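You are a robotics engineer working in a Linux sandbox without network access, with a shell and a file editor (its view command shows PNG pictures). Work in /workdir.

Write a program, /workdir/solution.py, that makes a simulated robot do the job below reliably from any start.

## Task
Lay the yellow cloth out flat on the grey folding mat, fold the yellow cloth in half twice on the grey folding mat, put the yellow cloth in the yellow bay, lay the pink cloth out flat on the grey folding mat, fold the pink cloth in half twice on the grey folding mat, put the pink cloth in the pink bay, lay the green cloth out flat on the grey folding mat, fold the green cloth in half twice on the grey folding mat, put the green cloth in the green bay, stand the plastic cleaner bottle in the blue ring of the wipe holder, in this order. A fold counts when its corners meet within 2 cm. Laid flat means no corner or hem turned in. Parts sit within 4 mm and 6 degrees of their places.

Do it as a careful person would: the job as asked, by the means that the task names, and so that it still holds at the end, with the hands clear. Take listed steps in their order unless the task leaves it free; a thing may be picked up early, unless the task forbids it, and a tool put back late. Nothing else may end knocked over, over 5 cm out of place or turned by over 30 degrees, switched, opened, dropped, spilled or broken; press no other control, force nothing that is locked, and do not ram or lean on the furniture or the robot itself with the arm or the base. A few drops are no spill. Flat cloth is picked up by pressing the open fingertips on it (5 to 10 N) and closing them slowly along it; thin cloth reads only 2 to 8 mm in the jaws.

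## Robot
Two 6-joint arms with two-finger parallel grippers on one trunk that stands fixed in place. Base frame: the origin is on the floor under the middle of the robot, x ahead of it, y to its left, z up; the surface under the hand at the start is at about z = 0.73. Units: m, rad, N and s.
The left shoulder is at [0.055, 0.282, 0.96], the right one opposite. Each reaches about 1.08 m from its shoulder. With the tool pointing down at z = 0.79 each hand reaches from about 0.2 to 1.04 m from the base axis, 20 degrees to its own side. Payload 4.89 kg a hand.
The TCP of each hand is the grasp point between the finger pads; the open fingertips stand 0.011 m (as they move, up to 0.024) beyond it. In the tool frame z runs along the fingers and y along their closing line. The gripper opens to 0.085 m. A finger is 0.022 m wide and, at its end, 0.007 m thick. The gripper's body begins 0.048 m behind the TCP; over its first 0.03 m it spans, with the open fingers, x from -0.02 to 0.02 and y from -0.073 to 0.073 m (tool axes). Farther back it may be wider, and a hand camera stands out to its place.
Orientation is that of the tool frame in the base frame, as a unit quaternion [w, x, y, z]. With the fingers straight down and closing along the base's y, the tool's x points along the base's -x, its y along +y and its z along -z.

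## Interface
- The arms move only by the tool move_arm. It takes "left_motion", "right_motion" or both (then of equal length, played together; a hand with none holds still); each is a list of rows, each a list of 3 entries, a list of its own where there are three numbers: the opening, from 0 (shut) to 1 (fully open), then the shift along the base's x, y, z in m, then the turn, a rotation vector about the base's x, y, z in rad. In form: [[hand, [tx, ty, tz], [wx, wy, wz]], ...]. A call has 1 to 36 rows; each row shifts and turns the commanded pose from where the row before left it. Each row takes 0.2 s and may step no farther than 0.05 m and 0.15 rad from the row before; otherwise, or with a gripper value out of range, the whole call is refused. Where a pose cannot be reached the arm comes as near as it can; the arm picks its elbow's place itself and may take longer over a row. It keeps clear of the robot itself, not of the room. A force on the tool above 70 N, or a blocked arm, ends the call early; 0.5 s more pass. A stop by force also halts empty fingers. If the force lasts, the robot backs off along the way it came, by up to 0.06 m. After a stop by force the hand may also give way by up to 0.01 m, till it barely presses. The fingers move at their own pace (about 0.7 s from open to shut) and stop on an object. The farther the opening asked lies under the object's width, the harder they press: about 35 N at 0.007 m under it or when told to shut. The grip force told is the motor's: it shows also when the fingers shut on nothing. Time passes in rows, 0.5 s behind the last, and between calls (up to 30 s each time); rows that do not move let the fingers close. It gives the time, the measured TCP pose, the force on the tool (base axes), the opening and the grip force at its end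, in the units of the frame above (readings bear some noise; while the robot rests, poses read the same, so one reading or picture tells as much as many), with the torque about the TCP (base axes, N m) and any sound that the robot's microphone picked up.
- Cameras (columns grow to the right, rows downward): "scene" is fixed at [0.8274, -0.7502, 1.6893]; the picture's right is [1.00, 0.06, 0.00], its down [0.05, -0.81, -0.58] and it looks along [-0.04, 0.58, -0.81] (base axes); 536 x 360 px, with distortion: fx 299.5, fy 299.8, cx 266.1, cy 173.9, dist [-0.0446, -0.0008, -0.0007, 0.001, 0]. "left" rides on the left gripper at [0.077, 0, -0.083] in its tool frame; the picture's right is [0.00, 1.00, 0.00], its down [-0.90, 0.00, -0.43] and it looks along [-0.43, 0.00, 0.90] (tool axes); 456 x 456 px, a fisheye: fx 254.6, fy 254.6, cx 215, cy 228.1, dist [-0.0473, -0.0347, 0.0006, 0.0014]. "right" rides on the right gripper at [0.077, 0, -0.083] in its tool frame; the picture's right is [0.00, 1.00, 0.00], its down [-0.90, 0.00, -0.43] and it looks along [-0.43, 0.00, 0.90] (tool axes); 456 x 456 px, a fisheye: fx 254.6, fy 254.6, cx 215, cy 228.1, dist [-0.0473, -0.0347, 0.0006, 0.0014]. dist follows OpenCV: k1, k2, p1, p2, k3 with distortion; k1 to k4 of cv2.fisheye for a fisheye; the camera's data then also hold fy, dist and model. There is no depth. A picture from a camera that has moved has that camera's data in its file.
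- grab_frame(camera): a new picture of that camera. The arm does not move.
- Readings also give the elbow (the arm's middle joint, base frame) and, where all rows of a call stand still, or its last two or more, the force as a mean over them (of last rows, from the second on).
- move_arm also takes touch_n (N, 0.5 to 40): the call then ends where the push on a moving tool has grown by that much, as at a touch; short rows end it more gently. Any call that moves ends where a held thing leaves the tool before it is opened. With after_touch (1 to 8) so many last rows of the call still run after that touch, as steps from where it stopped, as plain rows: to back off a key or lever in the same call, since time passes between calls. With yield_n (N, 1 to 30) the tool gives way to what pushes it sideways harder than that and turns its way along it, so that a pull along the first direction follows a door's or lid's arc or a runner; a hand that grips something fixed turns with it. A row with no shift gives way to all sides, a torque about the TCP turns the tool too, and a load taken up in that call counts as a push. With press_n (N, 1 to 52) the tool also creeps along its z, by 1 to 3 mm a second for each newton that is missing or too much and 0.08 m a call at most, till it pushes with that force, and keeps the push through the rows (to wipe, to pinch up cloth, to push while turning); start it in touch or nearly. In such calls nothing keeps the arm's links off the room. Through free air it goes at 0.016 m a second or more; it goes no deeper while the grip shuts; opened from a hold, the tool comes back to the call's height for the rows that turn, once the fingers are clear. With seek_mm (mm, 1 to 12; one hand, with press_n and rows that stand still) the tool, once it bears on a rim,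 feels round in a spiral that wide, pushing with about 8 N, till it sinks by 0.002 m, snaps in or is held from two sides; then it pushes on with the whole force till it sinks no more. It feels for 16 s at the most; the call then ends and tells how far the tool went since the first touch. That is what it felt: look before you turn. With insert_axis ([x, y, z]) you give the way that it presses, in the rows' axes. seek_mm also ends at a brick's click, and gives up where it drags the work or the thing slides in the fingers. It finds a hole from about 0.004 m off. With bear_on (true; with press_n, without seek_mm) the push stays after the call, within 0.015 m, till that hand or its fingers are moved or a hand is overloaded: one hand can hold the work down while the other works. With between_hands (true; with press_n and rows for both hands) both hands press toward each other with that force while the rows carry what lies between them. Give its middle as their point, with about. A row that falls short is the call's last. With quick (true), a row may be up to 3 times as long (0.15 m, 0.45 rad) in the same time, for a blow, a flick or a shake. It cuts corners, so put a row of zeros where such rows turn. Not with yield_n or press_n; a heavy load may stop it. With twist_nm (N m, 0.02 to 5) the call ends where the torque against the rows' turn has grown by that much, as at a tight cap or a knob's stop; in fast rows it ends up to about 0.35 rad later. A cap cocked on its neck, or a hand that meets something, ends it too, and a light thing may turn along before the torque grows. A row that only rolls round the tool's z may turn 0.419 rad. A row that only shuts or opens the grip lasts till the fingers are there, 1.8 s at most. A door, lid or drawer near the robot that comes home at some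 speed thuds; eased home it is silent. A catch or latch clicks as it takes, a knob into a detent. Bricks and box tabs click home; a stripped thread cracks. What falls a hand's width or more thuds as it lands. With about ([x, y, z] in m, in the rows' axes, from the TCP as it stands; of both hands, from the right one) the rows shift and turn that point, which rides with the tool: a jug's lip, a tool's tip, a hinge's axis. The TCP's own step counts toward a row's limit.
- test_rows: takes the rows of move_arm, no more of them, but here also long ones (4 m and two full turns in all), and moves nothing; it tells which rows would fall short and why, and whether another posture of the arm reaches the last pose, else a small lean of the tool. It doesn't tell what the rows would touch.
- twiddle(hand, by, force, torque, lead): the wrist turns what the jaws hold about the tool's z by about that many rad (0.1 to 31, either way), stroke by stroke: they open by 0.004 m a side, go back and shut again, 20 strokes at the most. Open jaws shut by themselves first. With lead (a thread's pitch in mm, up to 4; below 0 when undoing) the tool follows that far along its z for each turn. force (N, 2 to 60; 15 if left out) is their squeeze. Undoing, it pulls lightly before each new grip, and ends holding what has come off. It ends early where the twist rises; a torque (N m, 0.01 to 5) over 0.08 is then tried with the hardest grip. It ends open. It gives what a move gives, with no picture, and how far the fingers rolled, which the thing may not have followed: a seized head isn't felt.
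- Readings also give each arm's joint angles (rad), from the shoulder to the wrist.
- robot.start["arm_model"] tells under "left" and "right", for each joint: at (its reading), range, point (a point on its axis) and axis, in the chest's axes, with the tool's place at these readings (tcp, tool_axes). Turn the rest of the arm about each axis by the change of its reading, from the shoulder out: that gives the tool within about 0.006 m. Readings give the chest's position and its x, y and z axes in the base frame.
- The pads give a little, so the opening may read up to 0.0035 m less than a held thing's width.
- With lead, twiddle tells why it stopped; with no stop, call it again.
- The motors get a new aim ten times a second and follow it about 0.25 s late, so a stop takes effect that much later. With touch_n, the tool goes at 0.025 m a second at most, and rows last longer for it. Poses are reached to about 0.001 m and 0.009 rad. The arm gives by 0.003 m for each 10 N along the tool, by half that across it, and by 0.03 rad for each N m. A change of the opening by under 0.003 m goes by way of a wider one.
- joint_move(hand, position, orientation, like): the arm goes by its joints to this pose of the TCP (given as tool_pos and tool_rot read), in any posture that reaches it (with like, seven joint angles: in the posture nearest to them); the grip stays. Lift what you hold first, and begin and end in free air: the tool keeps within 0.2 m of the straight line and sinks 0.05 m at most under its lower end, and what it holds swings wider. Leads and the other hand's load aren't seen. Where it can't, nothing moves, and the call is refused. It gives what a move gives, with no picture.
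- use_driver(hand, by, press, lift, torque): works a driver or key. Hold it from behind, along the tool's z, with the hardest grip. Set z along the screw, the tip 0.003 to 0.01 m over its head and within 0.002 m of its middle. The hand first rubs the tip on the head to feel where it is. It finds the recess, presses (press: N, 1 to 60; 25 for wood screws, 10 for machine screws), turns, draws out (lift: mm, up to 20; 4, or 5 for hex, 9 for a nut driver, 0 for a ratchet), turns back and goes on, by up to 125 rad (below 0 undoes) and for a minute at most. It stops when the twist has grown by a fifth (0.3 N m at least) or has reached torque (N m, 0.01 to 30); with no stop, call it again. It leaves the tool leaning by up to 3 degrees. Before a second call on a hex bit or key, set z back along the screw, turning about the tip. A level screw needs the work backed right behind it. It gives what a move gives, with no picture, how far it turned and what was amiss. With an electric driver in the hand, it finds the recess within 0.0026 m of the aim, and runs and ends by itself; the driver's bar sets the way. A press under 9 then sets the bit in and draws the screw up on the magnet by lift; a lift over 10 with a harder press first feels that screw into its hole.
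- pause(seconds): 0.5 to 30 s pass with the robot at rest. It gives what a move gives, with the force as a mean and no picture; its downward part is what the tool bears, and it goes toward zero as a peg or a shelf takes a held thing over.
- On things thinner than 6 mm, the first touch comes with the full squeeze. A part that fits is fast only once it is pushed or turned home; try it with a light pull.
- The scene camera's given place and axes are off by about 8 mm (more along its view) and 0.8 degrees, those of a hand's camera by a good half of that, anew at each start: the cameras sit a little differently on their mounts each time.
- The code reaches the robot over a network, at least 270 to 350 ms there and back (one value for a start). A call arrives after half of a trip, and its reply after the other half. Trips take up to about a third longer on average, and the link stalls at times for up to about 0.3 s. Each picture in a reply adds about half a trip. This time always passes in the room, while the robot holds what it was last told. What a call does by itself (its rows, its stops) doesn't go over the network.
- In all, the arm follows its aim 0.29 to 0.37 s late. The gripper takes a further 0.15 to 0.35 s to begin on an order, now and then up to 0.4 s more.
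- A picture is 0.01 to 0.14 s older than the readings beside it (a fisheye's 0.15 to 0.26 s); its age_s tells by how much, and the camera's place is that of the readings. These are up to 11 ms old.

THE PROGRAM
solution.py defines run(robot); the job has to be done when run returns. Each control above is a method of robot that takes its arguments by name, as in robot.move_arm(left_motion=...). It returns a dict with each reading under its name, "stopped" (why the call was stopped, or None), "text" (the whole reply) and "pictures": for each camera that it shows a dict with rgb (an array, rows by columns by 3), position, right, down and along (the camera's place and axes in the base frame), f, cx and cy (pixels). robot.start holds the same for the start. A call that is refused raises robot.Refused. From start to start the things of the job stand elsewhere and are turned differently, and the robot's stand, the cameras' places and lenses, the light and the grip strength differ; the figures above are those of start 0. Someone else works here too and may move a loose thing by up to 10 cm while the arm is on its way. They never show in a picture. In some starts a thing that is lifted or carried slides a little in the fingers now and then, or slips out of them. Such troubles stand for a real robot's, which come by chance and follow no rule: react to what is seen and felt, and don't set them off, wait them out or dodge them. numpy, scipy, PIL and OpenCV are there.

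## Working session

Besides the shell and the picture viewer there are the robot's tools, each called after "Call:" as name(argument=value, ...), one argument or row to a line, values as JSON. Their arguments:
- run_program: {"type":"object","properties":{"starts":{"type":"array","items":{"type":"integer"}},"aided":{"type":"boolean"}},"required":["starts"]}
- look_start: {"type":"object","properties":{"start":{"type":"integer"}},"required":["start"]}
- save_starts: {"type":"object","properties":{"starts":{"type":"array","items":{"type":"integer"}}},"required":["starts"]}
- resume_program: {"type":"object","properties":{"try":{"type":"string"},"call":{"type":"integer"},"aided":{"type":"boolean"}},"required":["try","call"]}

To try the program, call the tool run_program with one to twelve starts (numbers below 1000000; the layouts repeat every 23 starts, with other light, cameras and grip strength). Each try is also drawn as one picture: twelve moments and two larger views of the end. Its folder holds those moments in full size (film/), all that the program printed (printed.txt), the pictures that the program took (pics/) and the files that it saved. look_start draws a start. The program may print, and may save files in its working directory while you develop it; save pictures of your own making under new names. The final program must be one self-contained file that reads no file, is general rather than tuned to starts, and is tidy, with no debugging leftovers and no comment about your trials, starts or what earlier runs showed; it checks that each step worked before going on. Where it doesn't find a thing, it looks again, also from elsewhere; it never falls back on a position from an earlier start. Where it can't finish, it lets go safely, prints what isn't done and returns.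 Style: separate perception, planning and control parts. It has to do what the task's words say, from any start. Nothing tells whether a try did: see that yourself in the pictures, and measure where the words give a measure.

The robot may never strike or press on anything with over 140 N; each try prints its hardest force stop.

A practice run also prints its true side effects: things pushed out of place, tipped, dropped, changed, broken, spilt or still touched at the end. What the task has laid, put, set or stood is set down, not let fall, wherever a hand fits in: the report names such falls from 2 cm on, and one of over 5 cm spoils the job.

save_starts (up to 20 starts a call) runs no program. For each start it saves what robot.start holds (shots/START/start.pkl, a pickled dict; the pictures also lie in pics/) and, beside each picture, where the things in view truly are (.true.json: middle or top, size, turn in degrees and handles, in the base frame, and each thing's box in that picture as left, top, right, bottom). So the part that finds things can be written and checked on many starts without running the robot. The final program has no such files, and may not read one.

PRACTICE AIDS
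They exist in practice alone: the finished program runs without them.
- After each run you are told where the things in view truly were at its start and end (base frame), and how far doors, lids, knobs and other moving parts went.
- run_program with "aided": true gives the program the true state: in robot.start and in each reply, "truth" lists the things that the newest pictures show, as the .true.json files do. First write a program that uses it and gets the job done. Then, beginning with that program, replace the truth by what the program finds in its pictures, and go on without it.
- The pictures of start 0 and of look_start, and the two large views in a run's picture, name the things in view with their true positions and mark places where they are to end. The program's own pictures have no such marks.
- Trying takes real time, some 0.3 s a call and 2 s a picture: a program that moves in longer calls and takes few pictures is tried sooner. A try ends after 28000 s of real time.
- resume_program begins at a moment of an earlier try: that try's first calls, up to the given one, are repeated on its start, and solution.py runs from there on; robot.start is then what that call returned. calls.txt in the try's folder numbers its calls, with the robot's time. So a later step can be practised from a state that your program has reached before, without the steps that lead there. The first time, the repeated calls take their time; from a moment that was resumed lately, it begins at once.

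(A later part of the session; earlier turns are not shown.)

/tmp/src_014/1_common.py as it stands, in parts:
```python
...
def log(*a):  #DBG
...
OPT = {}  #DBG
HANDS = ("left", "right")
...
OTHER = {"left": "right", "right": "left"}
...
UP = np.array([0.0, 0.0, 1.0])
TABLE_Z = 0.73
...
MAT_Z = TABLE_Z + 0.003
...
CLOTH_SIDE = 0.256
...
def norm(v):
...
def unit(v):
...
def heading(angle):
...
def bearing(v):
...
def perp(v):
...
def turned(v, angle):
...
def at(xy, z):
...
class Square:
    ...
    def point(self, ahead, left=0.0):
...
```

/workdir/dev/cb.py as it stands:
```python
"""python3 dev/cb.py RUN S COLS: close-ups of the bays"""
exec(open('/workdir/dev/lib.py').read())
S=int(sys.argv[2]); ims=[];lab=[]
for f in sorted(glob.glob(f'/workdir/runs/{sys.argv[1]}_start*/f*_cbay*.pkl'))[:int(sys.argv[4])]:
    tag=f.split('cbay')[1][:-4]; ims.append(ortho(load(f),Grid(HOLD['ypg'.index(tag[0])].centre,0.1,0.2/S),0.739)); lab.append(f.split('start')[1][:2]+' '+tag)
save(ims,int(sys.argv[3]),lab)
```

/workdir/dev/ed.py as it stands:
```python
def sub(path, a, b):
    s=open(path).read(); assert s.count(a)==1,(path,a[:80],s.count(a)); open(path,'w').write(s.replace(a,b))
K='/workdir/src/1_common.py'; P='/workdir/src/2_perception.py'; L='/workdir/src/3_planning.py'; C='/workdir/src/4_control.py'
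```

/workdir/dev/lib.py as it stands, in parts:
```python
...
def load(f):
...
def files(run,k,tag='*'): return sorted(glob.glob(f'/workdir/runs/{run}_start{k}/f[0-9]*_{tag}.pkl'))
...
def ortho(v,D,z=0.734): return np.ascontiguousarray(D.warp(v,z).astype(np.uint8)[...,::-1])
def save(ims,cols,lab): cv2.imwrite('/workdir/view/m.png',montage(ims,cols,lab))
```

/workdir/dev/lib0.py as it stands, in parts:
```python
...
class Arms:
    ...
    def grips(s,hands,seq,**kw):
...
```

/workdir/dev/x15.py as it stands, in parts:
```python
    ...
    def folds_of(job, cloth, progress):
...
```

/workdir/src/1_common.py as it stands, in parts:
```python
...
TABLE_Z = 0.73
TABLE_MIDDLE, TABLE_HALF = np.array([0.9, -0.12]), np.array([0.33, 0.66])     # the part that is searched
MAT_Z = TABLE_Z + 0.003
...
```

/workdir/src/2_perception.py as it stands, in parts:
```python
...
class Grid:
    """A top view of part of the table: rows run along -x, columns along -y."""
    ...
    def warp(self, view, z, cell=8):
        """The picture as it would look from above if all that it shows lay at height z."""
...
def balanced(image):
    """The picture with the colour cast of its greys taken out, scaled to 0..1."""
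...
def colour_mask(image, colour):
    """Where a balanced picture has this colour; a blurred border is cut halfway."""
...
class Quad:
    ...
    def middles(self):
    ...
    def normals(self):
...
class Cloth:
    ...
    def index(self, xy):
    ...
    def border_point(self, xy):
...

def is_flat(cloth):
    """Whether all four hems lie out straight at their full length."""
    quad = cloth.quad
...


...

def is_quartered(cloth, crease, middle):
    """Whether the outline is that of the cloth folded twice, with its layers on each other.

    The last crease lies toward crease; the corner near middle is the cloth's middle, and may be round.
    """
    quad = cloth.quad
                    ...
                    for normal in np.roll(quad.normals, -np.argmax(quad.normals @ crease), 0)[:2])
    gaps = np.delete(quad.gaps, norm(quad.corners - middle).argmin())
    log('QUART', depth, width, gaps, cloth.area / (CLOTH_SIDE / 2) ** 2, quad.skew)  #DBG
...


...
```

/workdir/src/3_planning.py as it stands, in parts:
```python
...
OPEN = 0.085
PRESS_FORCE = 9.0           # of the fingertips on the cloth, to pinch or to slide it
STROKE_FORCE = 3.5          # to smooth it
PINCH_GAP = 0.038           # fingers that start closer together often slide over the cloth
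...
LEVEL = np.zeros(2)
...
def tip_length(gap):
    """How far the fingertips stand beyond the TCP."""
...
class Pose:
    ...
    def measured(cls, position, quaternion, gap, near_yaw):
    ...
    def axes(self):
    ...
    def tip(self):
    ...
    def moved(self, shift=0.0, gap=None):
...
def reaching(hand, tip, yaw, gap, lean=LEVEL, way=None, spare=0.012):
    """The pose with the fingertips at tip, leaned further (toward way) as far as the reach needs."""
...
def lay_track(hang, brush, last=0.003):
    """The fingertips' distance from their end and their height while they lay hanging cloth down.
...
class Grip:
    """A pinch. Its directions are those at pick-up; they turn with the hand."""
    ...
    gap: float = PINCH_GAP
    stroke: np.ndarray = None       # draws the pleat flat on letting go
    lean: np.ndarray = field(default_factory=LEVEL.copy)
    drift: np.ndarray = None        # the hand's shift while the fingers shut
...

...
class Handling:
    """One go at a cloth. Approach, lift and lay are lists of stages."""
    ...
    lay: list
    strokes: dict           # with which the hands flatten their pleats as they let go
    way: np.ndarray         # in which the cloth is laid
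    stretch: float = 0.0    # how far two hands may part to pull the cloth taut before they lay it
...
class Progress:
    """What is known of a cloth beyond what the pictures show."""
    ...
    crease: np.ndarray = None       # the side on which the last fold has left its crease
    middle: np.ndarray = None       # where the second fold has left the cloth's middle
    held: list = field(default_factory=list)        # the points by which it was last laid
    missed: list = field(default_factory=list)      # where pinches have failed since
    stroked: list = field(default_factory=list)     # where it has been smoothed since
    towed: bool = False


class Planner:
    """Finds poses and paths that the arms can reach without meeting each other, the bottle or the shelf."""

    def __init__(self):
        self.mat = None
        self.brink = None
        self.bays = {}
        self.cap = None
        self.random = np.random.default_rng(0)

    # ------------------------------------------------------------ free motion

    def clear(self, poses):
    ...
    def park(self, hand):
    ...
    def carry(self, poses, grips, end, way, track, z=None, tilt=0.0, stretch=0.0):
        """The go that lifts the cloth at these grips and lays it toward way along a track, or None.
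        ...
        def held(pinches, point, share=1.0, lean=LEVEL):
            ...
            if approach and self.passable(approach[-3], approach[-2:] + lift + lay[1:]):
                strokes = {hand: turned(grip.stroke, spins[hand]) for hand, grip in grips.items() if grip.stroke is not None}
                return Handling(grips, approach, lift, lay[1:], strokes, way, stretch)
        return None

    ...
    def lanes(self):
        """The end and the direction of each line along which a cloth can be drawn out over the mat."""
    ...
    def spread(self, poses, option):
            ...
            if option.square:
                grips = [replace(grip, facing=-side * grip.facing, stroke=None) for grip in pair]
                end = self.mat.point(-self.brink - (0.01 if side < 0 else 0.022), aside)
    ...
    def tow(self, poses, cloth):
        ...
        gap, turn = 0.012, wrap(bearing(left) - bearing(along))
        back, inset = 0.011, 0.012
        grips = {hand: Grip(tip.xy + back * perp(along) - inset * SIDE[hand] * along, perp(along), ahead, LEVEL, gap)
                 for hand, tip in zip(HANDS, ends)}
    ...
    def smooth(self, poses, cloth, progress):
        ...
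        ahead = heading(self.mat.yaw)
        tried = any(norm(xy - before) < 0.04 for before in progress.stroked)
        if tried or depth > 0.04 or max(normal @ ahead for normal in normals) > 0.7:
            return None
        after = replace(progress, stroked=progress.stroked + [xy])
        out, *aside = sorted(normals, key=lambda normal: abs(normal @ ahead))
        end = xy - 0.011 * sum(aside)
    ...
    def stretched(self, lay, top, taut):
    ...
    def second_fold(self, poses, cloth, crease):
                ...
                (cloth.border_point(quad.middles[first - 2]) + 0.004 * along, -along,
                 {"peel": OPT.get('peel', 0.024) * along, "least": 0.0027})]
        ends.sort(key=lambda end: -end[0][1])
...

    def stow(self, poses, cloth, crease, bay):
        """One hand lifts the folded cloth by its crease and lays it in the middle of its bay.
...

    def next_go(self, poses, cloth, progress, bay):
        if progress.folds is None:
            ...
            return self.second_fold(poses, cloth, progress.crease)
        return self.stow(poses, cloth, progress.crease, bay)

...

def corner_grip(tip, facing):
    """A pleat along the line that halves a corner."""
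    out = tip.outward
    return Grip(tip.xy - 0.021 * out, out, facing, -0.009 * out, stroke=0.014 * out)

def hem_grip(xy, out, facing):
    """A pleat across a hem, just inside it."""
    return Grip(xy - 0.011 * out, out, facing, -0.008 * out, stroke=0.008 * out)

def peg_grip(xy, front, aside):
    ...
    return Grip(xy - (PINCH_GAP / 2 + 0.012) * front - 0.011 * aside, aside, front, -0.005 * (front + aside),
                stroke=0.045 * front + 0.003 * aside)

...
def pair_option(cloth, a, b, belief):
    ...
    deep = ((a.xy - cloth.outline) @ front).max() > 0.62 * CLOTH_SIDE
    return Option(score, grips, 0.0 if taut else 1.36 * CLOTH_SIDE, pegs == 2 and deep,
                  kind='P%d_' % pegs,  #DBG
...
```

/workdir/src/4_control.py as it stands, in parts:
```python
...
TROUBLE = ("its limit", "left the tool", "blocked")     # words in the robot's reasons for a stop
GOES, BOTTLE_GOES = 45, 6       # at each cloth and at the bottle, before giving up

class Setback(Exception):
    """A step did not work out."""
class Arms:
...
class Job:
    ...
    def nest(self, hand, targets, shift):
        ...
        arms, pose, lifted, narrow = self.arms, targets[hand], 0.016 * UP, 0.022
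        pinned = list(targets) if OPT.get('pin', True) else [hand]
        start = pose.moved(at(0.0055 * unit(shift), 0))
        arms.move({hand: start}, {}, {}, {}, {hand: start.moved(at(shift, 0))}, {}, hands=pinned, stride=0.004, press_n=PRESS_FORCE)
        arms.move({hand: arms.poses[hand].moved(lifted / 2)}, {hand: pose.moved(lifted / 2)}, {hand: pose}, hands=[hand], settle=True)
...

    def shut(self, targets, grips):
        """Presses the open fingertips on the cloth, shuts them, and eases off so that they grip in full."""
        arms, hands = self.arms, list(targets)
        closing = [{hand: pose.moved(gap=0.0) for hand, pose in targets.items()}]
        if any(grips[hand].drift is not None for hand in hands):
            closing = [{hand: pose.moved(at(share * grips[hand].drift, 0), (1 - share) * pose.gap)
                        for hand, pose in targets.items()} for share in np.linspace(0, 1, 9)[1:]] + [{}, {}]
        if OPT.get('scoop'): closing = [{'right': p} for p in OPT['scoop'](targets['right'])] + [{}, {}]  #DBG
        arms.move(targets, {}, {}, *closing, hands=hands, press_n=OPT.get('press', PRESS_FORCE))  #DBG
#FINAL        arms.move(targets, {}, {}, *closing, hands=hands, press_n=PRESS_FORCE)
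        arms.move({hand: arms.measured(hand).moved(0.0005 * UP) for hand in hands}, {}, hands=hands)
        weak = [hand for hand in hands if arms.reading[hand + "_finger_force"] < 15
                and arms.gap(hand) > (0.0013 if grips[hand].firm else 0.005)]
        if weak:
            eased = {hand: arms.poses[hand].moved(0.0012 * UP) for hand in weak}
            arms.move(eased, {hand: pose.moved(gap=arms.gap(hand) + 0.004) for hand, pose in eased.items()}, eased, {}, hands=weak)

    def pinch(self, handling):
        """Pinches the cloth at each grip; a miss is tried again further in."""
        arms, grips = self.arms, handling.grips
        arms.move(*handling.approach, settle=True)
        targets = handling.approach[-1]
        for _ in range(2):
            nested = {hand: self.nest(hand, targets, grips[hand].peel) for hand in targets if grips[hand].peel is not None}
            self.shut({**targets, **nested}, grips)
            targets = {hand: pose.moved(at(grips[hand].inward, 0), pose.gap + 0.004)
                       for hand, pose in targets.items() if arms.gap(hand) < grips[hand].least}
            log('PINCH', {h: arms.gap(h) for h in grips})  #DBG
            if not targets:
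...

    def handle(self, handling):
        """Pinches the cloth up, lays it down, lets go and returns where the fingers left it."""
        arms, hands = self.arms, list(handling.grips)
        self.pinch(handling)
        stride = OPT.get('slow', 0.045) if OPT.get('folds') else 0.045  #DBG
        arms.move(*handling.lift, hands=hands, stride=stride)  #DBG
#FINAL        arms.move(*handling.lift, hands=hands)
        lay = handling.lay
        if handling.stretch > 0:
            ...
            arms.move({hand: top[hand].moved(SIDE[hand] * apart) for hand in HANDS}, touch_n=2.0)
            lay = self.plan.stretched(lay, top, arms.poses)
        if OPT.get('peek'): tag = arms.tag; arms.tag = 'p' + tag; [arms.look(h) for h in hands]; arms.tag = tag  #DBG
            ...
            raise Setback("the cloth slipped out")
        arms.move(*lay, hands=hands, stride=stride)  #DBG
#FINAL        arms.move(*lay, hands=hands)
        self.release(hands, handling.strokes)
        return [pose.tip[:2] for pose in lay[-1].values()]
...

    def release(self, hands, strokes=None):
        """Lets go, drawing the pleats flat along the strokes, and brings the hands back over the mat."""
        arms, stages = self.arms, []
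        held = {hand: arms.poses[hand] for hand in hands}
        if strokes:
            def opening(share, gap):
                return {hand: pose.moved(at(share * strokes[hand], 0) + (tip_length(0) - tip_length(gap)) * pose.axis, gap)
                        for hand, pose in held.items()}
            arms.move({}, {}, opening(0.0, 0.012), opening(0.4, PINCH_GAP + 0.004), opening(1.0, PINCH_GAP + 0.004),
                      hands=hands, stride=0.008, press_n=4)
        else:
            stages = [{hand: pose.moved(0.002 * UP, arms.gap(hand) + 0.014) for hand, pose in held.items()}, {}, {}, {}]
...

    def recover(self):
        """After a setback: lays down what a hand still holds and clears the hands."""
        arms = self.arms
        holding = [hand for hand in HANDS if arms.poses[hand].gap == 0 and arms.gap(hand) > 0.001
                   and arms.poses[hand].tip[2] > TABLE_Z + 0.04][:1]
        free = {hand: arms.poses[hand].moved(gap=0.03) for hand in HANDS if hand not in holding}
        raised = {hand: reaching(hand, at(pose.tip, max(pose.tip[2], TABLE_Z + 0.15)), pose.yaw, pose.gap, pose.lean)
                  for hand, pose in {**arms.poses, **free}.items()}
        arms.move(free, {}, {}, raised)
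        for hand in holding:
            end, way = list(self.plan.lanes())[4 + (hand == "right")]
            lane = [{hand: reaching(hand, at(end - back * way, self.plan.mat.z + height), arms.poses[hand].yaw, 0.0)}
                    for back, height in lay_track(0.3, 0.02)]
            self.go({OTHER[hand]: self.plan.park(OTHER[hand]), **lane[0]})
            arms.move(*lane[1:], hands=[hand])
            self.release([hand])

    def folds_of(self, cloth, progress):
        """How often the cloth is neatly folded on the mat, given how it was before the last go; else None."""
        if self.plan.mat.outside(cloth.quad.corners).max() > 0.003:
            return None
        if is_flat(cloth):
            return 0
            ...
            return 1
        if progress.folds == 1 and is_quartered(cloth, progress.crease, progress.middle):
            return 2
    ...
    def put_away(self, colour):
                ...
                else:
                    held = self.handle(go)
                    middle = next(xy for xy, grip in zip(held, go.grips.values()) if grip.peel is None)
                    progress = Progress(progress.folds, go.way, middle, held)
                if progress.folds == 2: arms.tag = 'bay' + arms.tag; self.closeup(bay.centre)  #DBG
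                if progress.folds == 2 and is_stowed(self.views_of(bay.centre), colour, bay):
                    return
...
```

View /workdir/view/m.png

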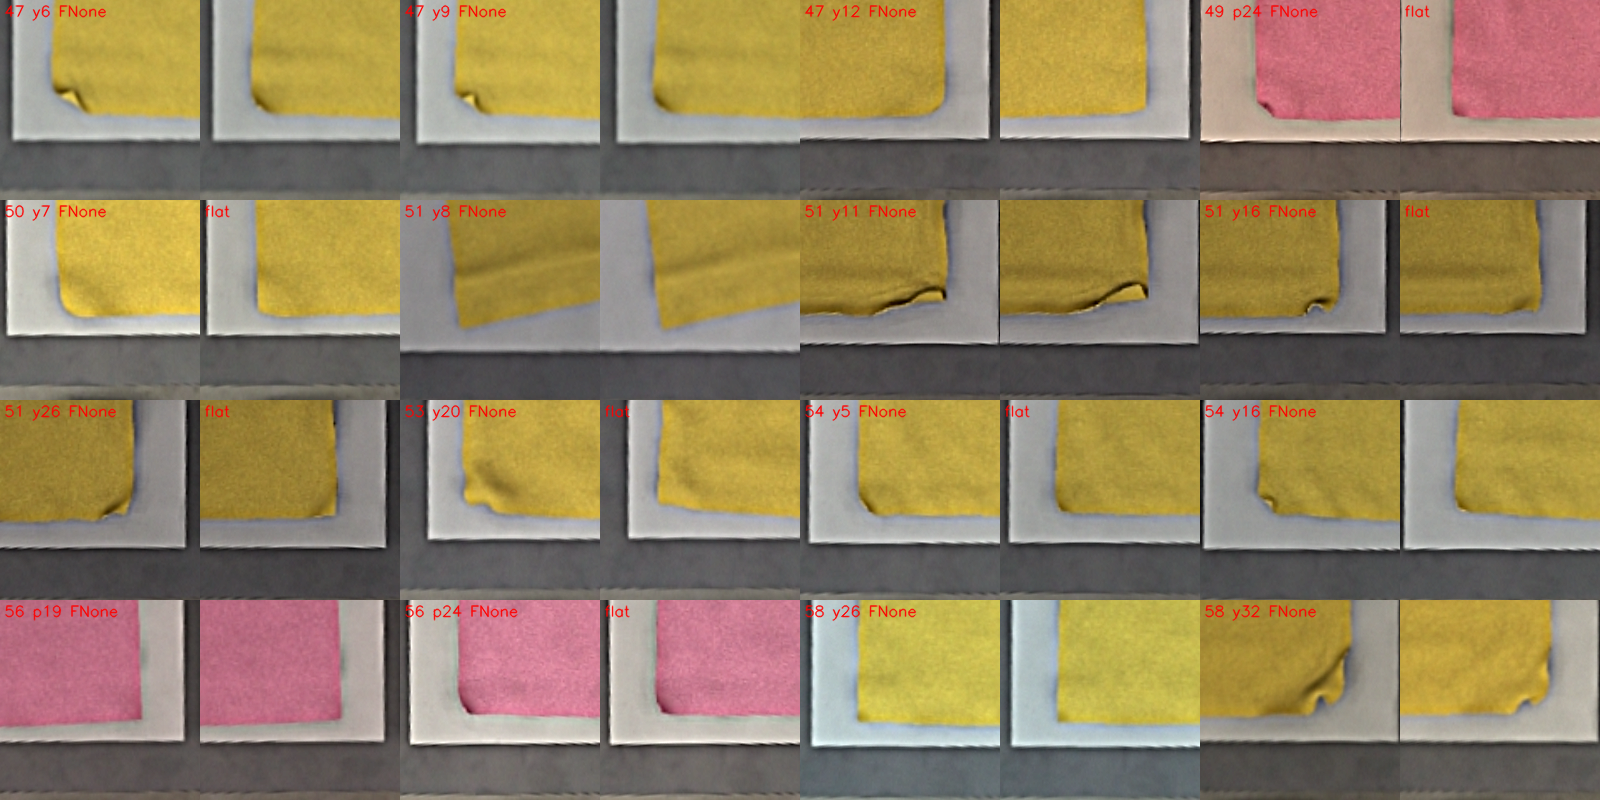

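```bash
cd /workdir; cat > /tmp/e4.py <<'EOF'
exec(open('/workdir/dev/ed.py').read())
# --- partings
sub(L,'''    stroke: np.ndarray = None       # draws the pleat flat on letting go
''','''    parting: list = ()              # the shifts and openings that draw the pleat flat on letting go
''')
sub(L,'''    strokes: dict           # with which the hands flatten their pleats as they let go
''','''    parting: list           # the stages in which the hands flatten their pleats as they let go
''')
sub(L,'''                strokes = {hand: turned(grip.stroke, spins[hand]) for hand, grip in grips.items() if grip.stroke is not None}
                return Handling(grips, approach, lift, lay[1:], strokes, way, stretch)
''','''                parting = zip(*([(hand, turned(shift, spins[hand]), gap) for shift, gap in grip.parting]
                                for hand, grip in grips.items()))
                return Handling(grips, approach, lift, lay[1:], list(parting), way, stretch)
''')
sub(L,'''    parting: list           # the stages in which the hands flatten their pleats as they let go
''','''    parting: list           # step by step, each hand with its shift and opening as it lets go
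''')
sub(L,"facing=-side * grip.facing, stroke=None)","facing=-side * grip.facing, parting=())")
sub(L,'''def corner_grip(tip, facing):''','''def stroking(stroke):
    """Letting go of a pleat while the fingers slide this far."""
    return [(LEVEL, 0.012), (0.4 * stroke, PINCH_GAP + 0.004), (stroke, PINCH_GAP + 0.004)]


def corner_grip(tip, facing):''')
sub(L,"stroke=0.014 * out)","parting=stroking(0.014 * out))")
sub(L,"stroke=0.008 * out)","parting=stroking(0.008 * out))")
sub(L,"stroke=0.045 * front + 0.003 * aside)","parting=stroking(0.045 * front + 0.003 * aside))")
sub(C,"self.release(hands, handling.strokes)","self.release(hands, handling.parting)")
sub(C,'''    def release(self, hands, strokes=None):
        """Lets go, drawing the pleats flat along the strokes, and brings the hands back over the mat."""''','''    def release(self, hands, parting=()):
        """Lets go, pressing on the cloth through the steps of a parting, and brings the hands back over the mat."""''')
sub(C,'''        if strokes:
            def opening(share, gap):
                return {hand: pose.moved(at(share * strokes[hand], 0) + (tip_length(0) - tip_length(gap)) * pose.axis, gap)
                        for hand, pose in held.items()}
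            arms.move({}, {}, opening(0.0, 0.012), opening(0.4, PINCH_GAP + 0.004), opening(1.0, PINCH_GAP + 0.004),
                      hands=hands, stride=0.008, press_n=4)
''','''        if parting:
            opening = [{hand: held[hand].moved(at(shift, 0) + (tip_length(0) - tip_length(gap)) * held[hand].axis, gap)
                        for hand, shift, gap in step} for step in parting]
            arms.move({}, {}, *opening, hands=hands, stride=0.008, press_n=PARTING_FORCE)
''')
sub(L,'''STROKE_FORCE = 3.5 ''','''PARTING_FORCE = 5.0         # to draw a pleat flat
STROKE_FORCE = 3.5 ''')
# --- stow
s=open(L).read(); a=s.index('    def stow(self'); b=s.index('    def next_go(self')
s=s[:a]+'''    def stow(self, poses, cloth, progress, bay):
        """One hand lifts the folded cloth by its crease and lays it in its bay, its corners toward the robot.

        One finger holds the layers still while the other, on the mat, pushes the crease up against it.
        On letting go, the first finger strokes the top layer back.
        """
        side = np.argmax(cloth.quad.normals @ progress.crease)
        out = cloth.quad.normals[side]
        bite, lean = OPT.get('bite', 0.034), 0.06
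        gap = bite + 0.008
        parting = [(-share * gap / 2 * out, share * gap) for share in (0.25, 0.4, 0.55, 0.7, 0.85, 1, 1, 1)]
        grip = Grip(cloth.quad.middles[side] + (gap / 2 - bite) * out, perp(out), out, -0.004 * out, gap, parting,
                    lean=-lean * out, drift=-gap / 2 * out, least=0.0026, firm=True)
        track = lay_track(0.1, 0.062, 0.005)
        for way in sorted(bay.normals(), key=lambda way: -way @ out):
            ahead = heading(self.mat.yaw)
            if way @ ahead > -0.7 and progress.laid(way).loose @ ahead < 0:
                found = self.carry(poses, {"right": grip}, bay.centre + (0.062 - 0.4 * bite) * way, way,
                                   [(track[0][0], 0.17), *track], bay.z, tilt=-lean)
                if found:
                    log('chosen', 'ST', {h: (np.round(g.xy, 3).tolist(), round(float(bearing(g.ridge)), 2)) for h, g in found.grips.items()})  #DBG
                    return found
        return None

    def corner_lookout(self, bay, loose):
        """The hands' poses for a close, slanted look at the corners of a cloth in its bay."""
        pose = reaching("right", at(bay.centre + CLOTH_SIDE / 4 * loose, bay.z + 0.095), bearing(-loose), OPEN, -0.4 * unit(loose))
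        return {"left": self.park("left"), "right": pose}

'''+s[b:]
open(L,'w').write(s)
sub(L,"self.stow(poses, cloth, progress.crease, bay)","self.stow(poses, cloth, progress, bay)")
sub(L,'''    middle: np.ndarray = None       # where the second fold has left the cloth's middle
''','''    loose: np.ndarray = None        # the diagonal toward the four corners, once it is folded twice
''')
sub(L,'''    towed: bool = False

''','''    towed: bool = False

    def laid(self, way):
        """The same for the twice folded cloth with its crease turned toward way."""
        return replace(self, crease=way, loose=turned(self.loose, bearing(way) - bearing(self.crease)))

    def after(self, handling, held):
        """What is known once a handling has left the cloth with these points."""
        if self.folds == 2:
            return self.laid(handling.way)
        hem = [xy for xy, grip in zip(held, handling.grips.values()) if grip.peel is not None]
        loose = unit(hem[0] - np.mean(held, axis=0)) - handling.way if hem else None
        return Progress(self.folds, handling.way, loose, held)

''')
sub(P,'''def is_quartered(cloth, crease, middle):''','''def is_quartered(cloth, crease, loose):''')
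sub(P,'''    The last crease lies toward crease; the corner near middle is the cloth's middle, and may be round.
''','''    The last crease lies toward crease and the corners toward loose; across from them it may be round.
''')
sub(P,"norm(quad.corners - middle).argmin())","np.argmin(quad.corners @ loose))")
sub(C,"progress.crease, progress.middle)","progress.crease, progress.loose)")
sub(C,'''                    held = self.handle(go)
                    middle = next(xy for xy, grip in zip(held, go.grips.values()) if grip.peel is None)
                    progress = Progress(progress.folds, go.way, middle, held)
                if progress.folds == 2: arms.tag = 'bay' + arms.tag; self.closeup(bay.centre)  #DBG
''','''                    progress = progress.after(go, self.handle(go, colour))
                if progress.folds == 2: arms.tag = 'bay' + arms.tag; self.closeup(bay.centre); arms.tag = 'o' + arms.tag; log('LOOSE', arms.tag, progress.loose); self.views_from(plan.corner_lookout(bay, progress.loose), ['right']); arms.tag = arms.tag[1:]  #DBG
''')
# --- drape guard
sub(L,"pegs == 2 and deep,","pegs == 2 and deep and cloth.area > 0.6 * CLOTH_SIDE ** 2,")
sub(P,'''def is_flat(cloth):''','''def cover_behind(view, colour, xy):
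    """The share of a whole cloth that lies on the table behind this point of its front edge."""
    grid = Grid(xy + [CLOTH_SIDE / 2, 0], np.array([0.5, 0.72]) * CLOTH_SIDE, 0.002)
    return colour_mask(balanced(grid.warp(view, MAT_Z)), colour).sum() * (grid.step / CLOTH_SIDE) ** 2


def is_flat(cloth):''')
sub(C,"def handle(self, handling):","def handle(self, handling, colour):")
sub(C,'''        self.release(hands, handling.parting)
        return [pose.tip[:2] for pose in lay[-1].values()]
''','''        held = [pose.tip[:2] for pose in lay[-1].values()]
        if plan.inland(held[0]) < 0:
            cover = cover_behind(arms.look("scene"), colour, plan.mat.point(-plan.brink))
            log('COVER', cover)  #DBG
            if cover < 0.5:
                raise Setback("the cloth might slide off the table")
        self.release(hands, handling.parting)
        return held
''')
sub(C,"        arms, hands = self.arms, list(handling.grips)\n        self.pinch","        plan, arms, hands = self.plan, self.arms, list(handling.grips)\n        self.pinch")
sub(C,"lay = self.plan.stretched(","lay = plan.stretched(")
s=open(C).read(); a=s.index('    def recover(self'); b=s.index('    def folds_of(self')
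s=s[:a]+'''    def recover(self):
        """After a setback: clears the hands; what they hold aloft or over the table's edge is laid on the mat."""
        plan, arms = self.plan, self.arms
        inland = {hand: plan.inland(pose.tip[:2]) for hand, pose in arms.poses.items()}
        holding = [hand for hand, pose in arms.poses.items() if pose.gap == 0 and arms.gap(hand) > 0.001
                   and (pose.tip[2] > TABLE_Z + 0.04 or inland[hand] < 0.02)]
        free = {hand: arms.poses[hand].moved(gap=0.03) for hand in HANDS if hand not in holding}
        raised = {}
        for hand, pose in {**arms.poses, **free}.items():
            xy = pose.tip[:2] + (hand in holding) * max(0.12 - inland[hand], 0) * heading(plan.mat.yaw)
            raised[hand] = reaching(hand, at(xy, max(pose.tip[2], TABLE_Z + 0.15)), pose.yaw, pose.gap, pose.lean)
        arms.move(free, {}, {}, raised)
        if holding:
            hand = max(holding, key=arms.gap)
            other, (end, way) = OTHER[hand], list(plan.lanes())[4 + (hand == "right")]
            lane = [{hand: reaching(hand, at(end - back * way, plan.mat.z + height), arms.poses[hand].yaw, 0.0)}
                    for back, height in lay_track(0.3, 0.02)]
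            self.go({other: plan.park(other), **lane[0]}, [{other: arms.poses[other].moved(gap=0.03)}, {}, {}])
            arms.move(*lane[1:], hands=[hand])
            self.release([hand])

'''+s[b:]
open(C,'w').write(s)
# --- tow, rub, fold
sub(L,"        back, inset = 0.011, 0.012\n","        back, inset = 0.011 + max(1.4 * norm(cloth.border_point(tip.xy) - tip.xy) - 0.004 for tip in ends), 0.012\n")
sub(L,"back, inset = 0.011 + max(1.4 * norm(cloth.border_point(tip.xy) - tip.xy) - 0.004 for tip in ends), 0.012","back, inset = max(0.011, *(0.006 + 1.4 * norm(cloth.border_point(tip.xy) - tip.xy) for tip in ends)), 0.012")
sub(L,'''        tried = any(norm(xy - before) < 0.04 for before in progress.stroked)
        if tried or depth > 0.04 or max(normal @ ahead for normal in normals) > 0.7:
''','''        tries = sum(norm(xy - before) < 0.04 for before in progress.stroked)
        if tries >= len(normals) or depth > 0.04 or max(normal @ ahead for normal in normals) > 0.7:
''')
sub(L,"key=lambda normal: abs(normal @ ahead))","key=lambda normal: abs(normal @ ahead), reverse=tries > 0)")
sub(L,"OPT.get('peel', 0.024)","OPT.get('peel', 0.022)")
s=open(C).read(); a=s.index('    def shut(self'); b=s.index('    def pinch(self')
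s=s[:a]+'''    def shut(self, targets, grips):
        """Presses the open fingertips on the cloth, shuts them, and eases off so that they grip in full."""
        arms, hands = self.arms, list(targets)
        closing = [{hand: pose.moved(gap=0.0) for hand, pose in targets.items()}]
        if any(grips[hand].drift is not None for hand in hands):
            closing = [{hand: pose.moved(at(share * grips[hand].drift, 0), (1 - share) * pose.gap)
                        for hand, pose in targets.items()} for share in np.linspace(0, 1, 9)[1:]] + [{}, {}]
        arms.move(targets, {}, {}, *closing, hands=hands, press_n=PRESS_FORCE)
        arms.move({hand: arms.measured(hand).moved(0.0005 * UP) for hand in hands}, {}, hands=hands)
        weak = [hand for hand in hands if arms.reading[hand + "_finger_force"] < 15
                and arms.gap(hand) > (0.0013 if grips[hand].firm else 0.005)]
        if weak:
            eased = {hand: arms.poses[hand].moved(0.0012 * UP) for hand in weak}
            arms.move(eased, {hand: pose.moved(gap=arms.gap(hand) + 0.004) for hand, pose in eased.items()}, eased, {}, hands=weak)

    def tip_pleats(self, grips):
        """A pleat with a flat top props the fingers apart; taken again a little aside, it tips over."""
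        arms = self.arms
        for aside in (0.004, -0.008):
            propped = {hand: arms.poses[hand] for hand, grip in grips.items() if grip.firm and arms.gap(hand) > 0.008}
            if propped:
                log('PROPPED', {h: arms.gap(h) for h in propped})  #DBG
                opened = {hand: pose.moved(0.002 * UP, 0.024) for hand, pose in propped.items()}
                arms.move(opened, {}, hands=list(propped))
                self.shut({hand: pose.moved(aside * pose.axes[:, 1]) for hand, pose in opened.items()},
                          {hand: replace(grips[hand], drift=None) for hand in propped})

'''+s[b:]
open(C,'w').write(s)
sub(C,'''            self.shut({**targets, **nested}, grips)
''','''            self.shut({**targets, **nested}, grips)
            self.tip_pleats(grips)
''')
sub(C,"GOES, BOTTLE_GOES = 45, 6 ","GOES, BOTTLE_GOES = 85, 6 ")
sub(C,"        pinned = list(targets) if OPT.get('pin', True) else [hand]\n","")
sub(C,"hands=pinned,","hands=list(targets),")
sub(C,'''        stride = OPT.get('slow', 0.045) if OPT.get('folds') else 0.045  #DBG
        arms.move(*handling.lift, hands=hands, stride=stride)  #DBG
#FINAL        arms.move(*handling.lift, hands=hands)
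''','''        stride = 0.035 if any(grip.firm for grip in handling.grips.values()) else 0.045
        arms.move(*handling.lift, hands=hands, stride=stride)
''')
sub(C,'''        arms.move(*lay, hands=hands, stride=stride)  #DBG
#FINAL        arms.move(*lay, hands=hands)
''','''        arms.move(*lay, hands=hands, stride=stride)
''')
EOF
python3 /tmp/e4.py
cat > dev/x16.py <<'EOF'

_job = run
def run(robot):
    k = int(round(robot.start['pictures']['scene']['f'] * 100))
    rng = np.random.default_rng(k + 3); t0 = time.time()
    def vary():
        OPT.update(hem='L', bite=float(rng.choice([0.034, 0.034, 0.046])))
        log('MODE', {k: v for k, v in OPT.items() if not callable(v)})
    def cap(folds):
        if time.time() - t0 > 6600 and folds is None: raise KeyboardInterrupt
    OPT.update(vary=vary, cap=cap)
    try: _job(robot)
    except KeyboardInterrupt: print('time cap')
EOF
python3 dev/build.py dev/x16.py; python3 dev/mock.py 3 | grep -v NEAR | tail -20; grep "COVER\|LOOSE" /tmp/mock/log.txt; python3 - <<'EOF'
import re,glob
for d in sorted(glob.glob('/workdir/runs/01[345]_start*')):
    B=re.split(r'\n(?=MODE)',open(d+'/log.txt').read())
    for i,b in enumerate(B[:-1]):
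        if 'chosen F1' in b:
            g=re.findall(r'PINCH (.*)',b); ok='FOLDS 1' in B[i+1]
            if not ok or max(eval(g[-1]).values())>0.007: print(d[-11:],g,ok,re.findall('SETBACK .{20}',b))
EOF
```

```text
1882 lines
All three cloths lie folded in their bays, and the bottle stands in its ring.
t 642 {'pink': np.int64(7), 'green': np.int64(7), 'yellow': np.int64(7)} [ 0.903 -0.513  0.735]
COVER 0.6416
LOOSE obayy6 [-0.9992, 1.0008]
COVER 0.6415
LOOSE obayp13 [-0.9988, 1.0012]
COVER 0.6417
LOOSE obayg20 [-0.9989, 1.0011]
013_start23 ["{'left': 0.0027, 'right': 0.0024}"] False []
013_start26 ["{'left': 0.0028, 'right': 0.0057}"] False ['SETBACK stopped in row 5 (ri']
013_start29 ["{'left': 0.0032, 'right': 0.0024}"] False []
013_start29 ["{'left': 0.0028, 'right': 0.0027}"] False []
013_start32 ["{'left': 0.0037, 'right': 0.0028}"] False []
013_start32 ["{'left': 0.0034, 'right': 0.0027}"] False []
015_start52 ["{'left': 0.0023, 'right': 0.0023}"] False []
```

```bash
cd /workdir; python3 - <<'EOF'
exec(open('/workdir/dev/lib.py').read())
F=files('015',47,'y28'); ims=[]
for f in F[:3]:
    v=load(f); ims.append(ortho(v,Grid([0.9,-0.2],np.array([0.45,0.8]),0.003),0.74))
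v=load(files('015',47,'cal')[0]); ims.append(ortho(v,Grid([0.9,-0.2],np.array([0.45,0.8]),0.003),0.73))
save(ims,2,['l','r','r2','scene'])
EOF
```

```text
(no output)
```

View /workdir/view/m.png

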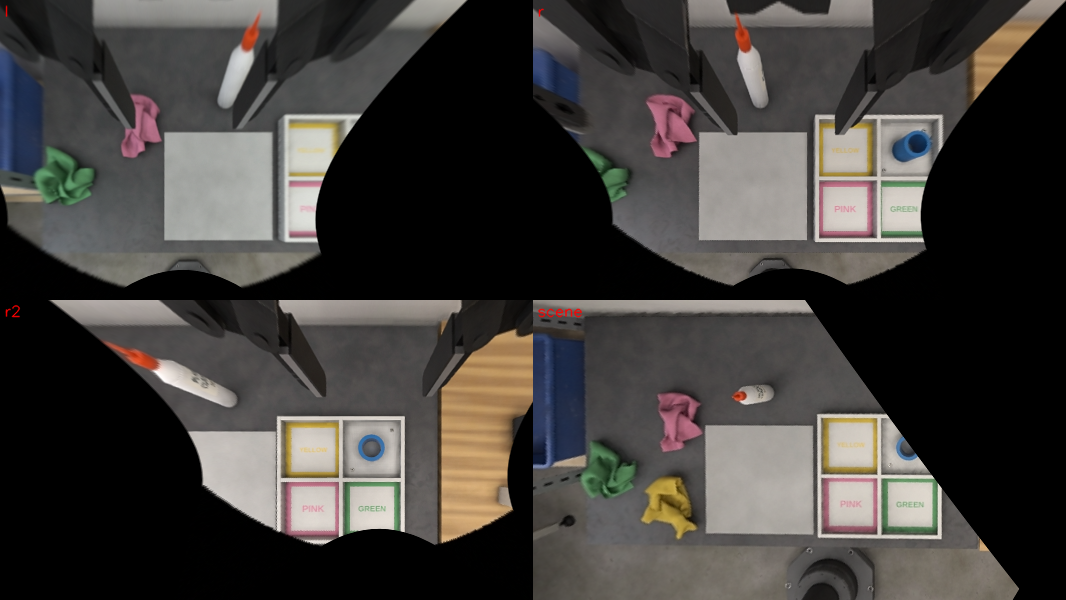

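```bash
cd /workdir; python3 - <<'EOF'
exec(open('/workdir/dev/ed.py').read())
sub(K,"np.array([0.9, -0.12]), np.array([0.33, 0.66])","np.array([0.9, -0.07]), np.array([0.33, 0.6])")
EOF
python3 dev/build.py dev/x16.py; python3 dev/mock.py 7 | grep -v NEAR | tail -5
```

```text
1882 lines
All three cloths lie folded in their bays, and the bottle stands in its ring.
t 643 {'pink': np.int64(7), 'green': np.int64(7), 'yellow': np.int64(7)} [ 0.903 -0.513  0.735]
```

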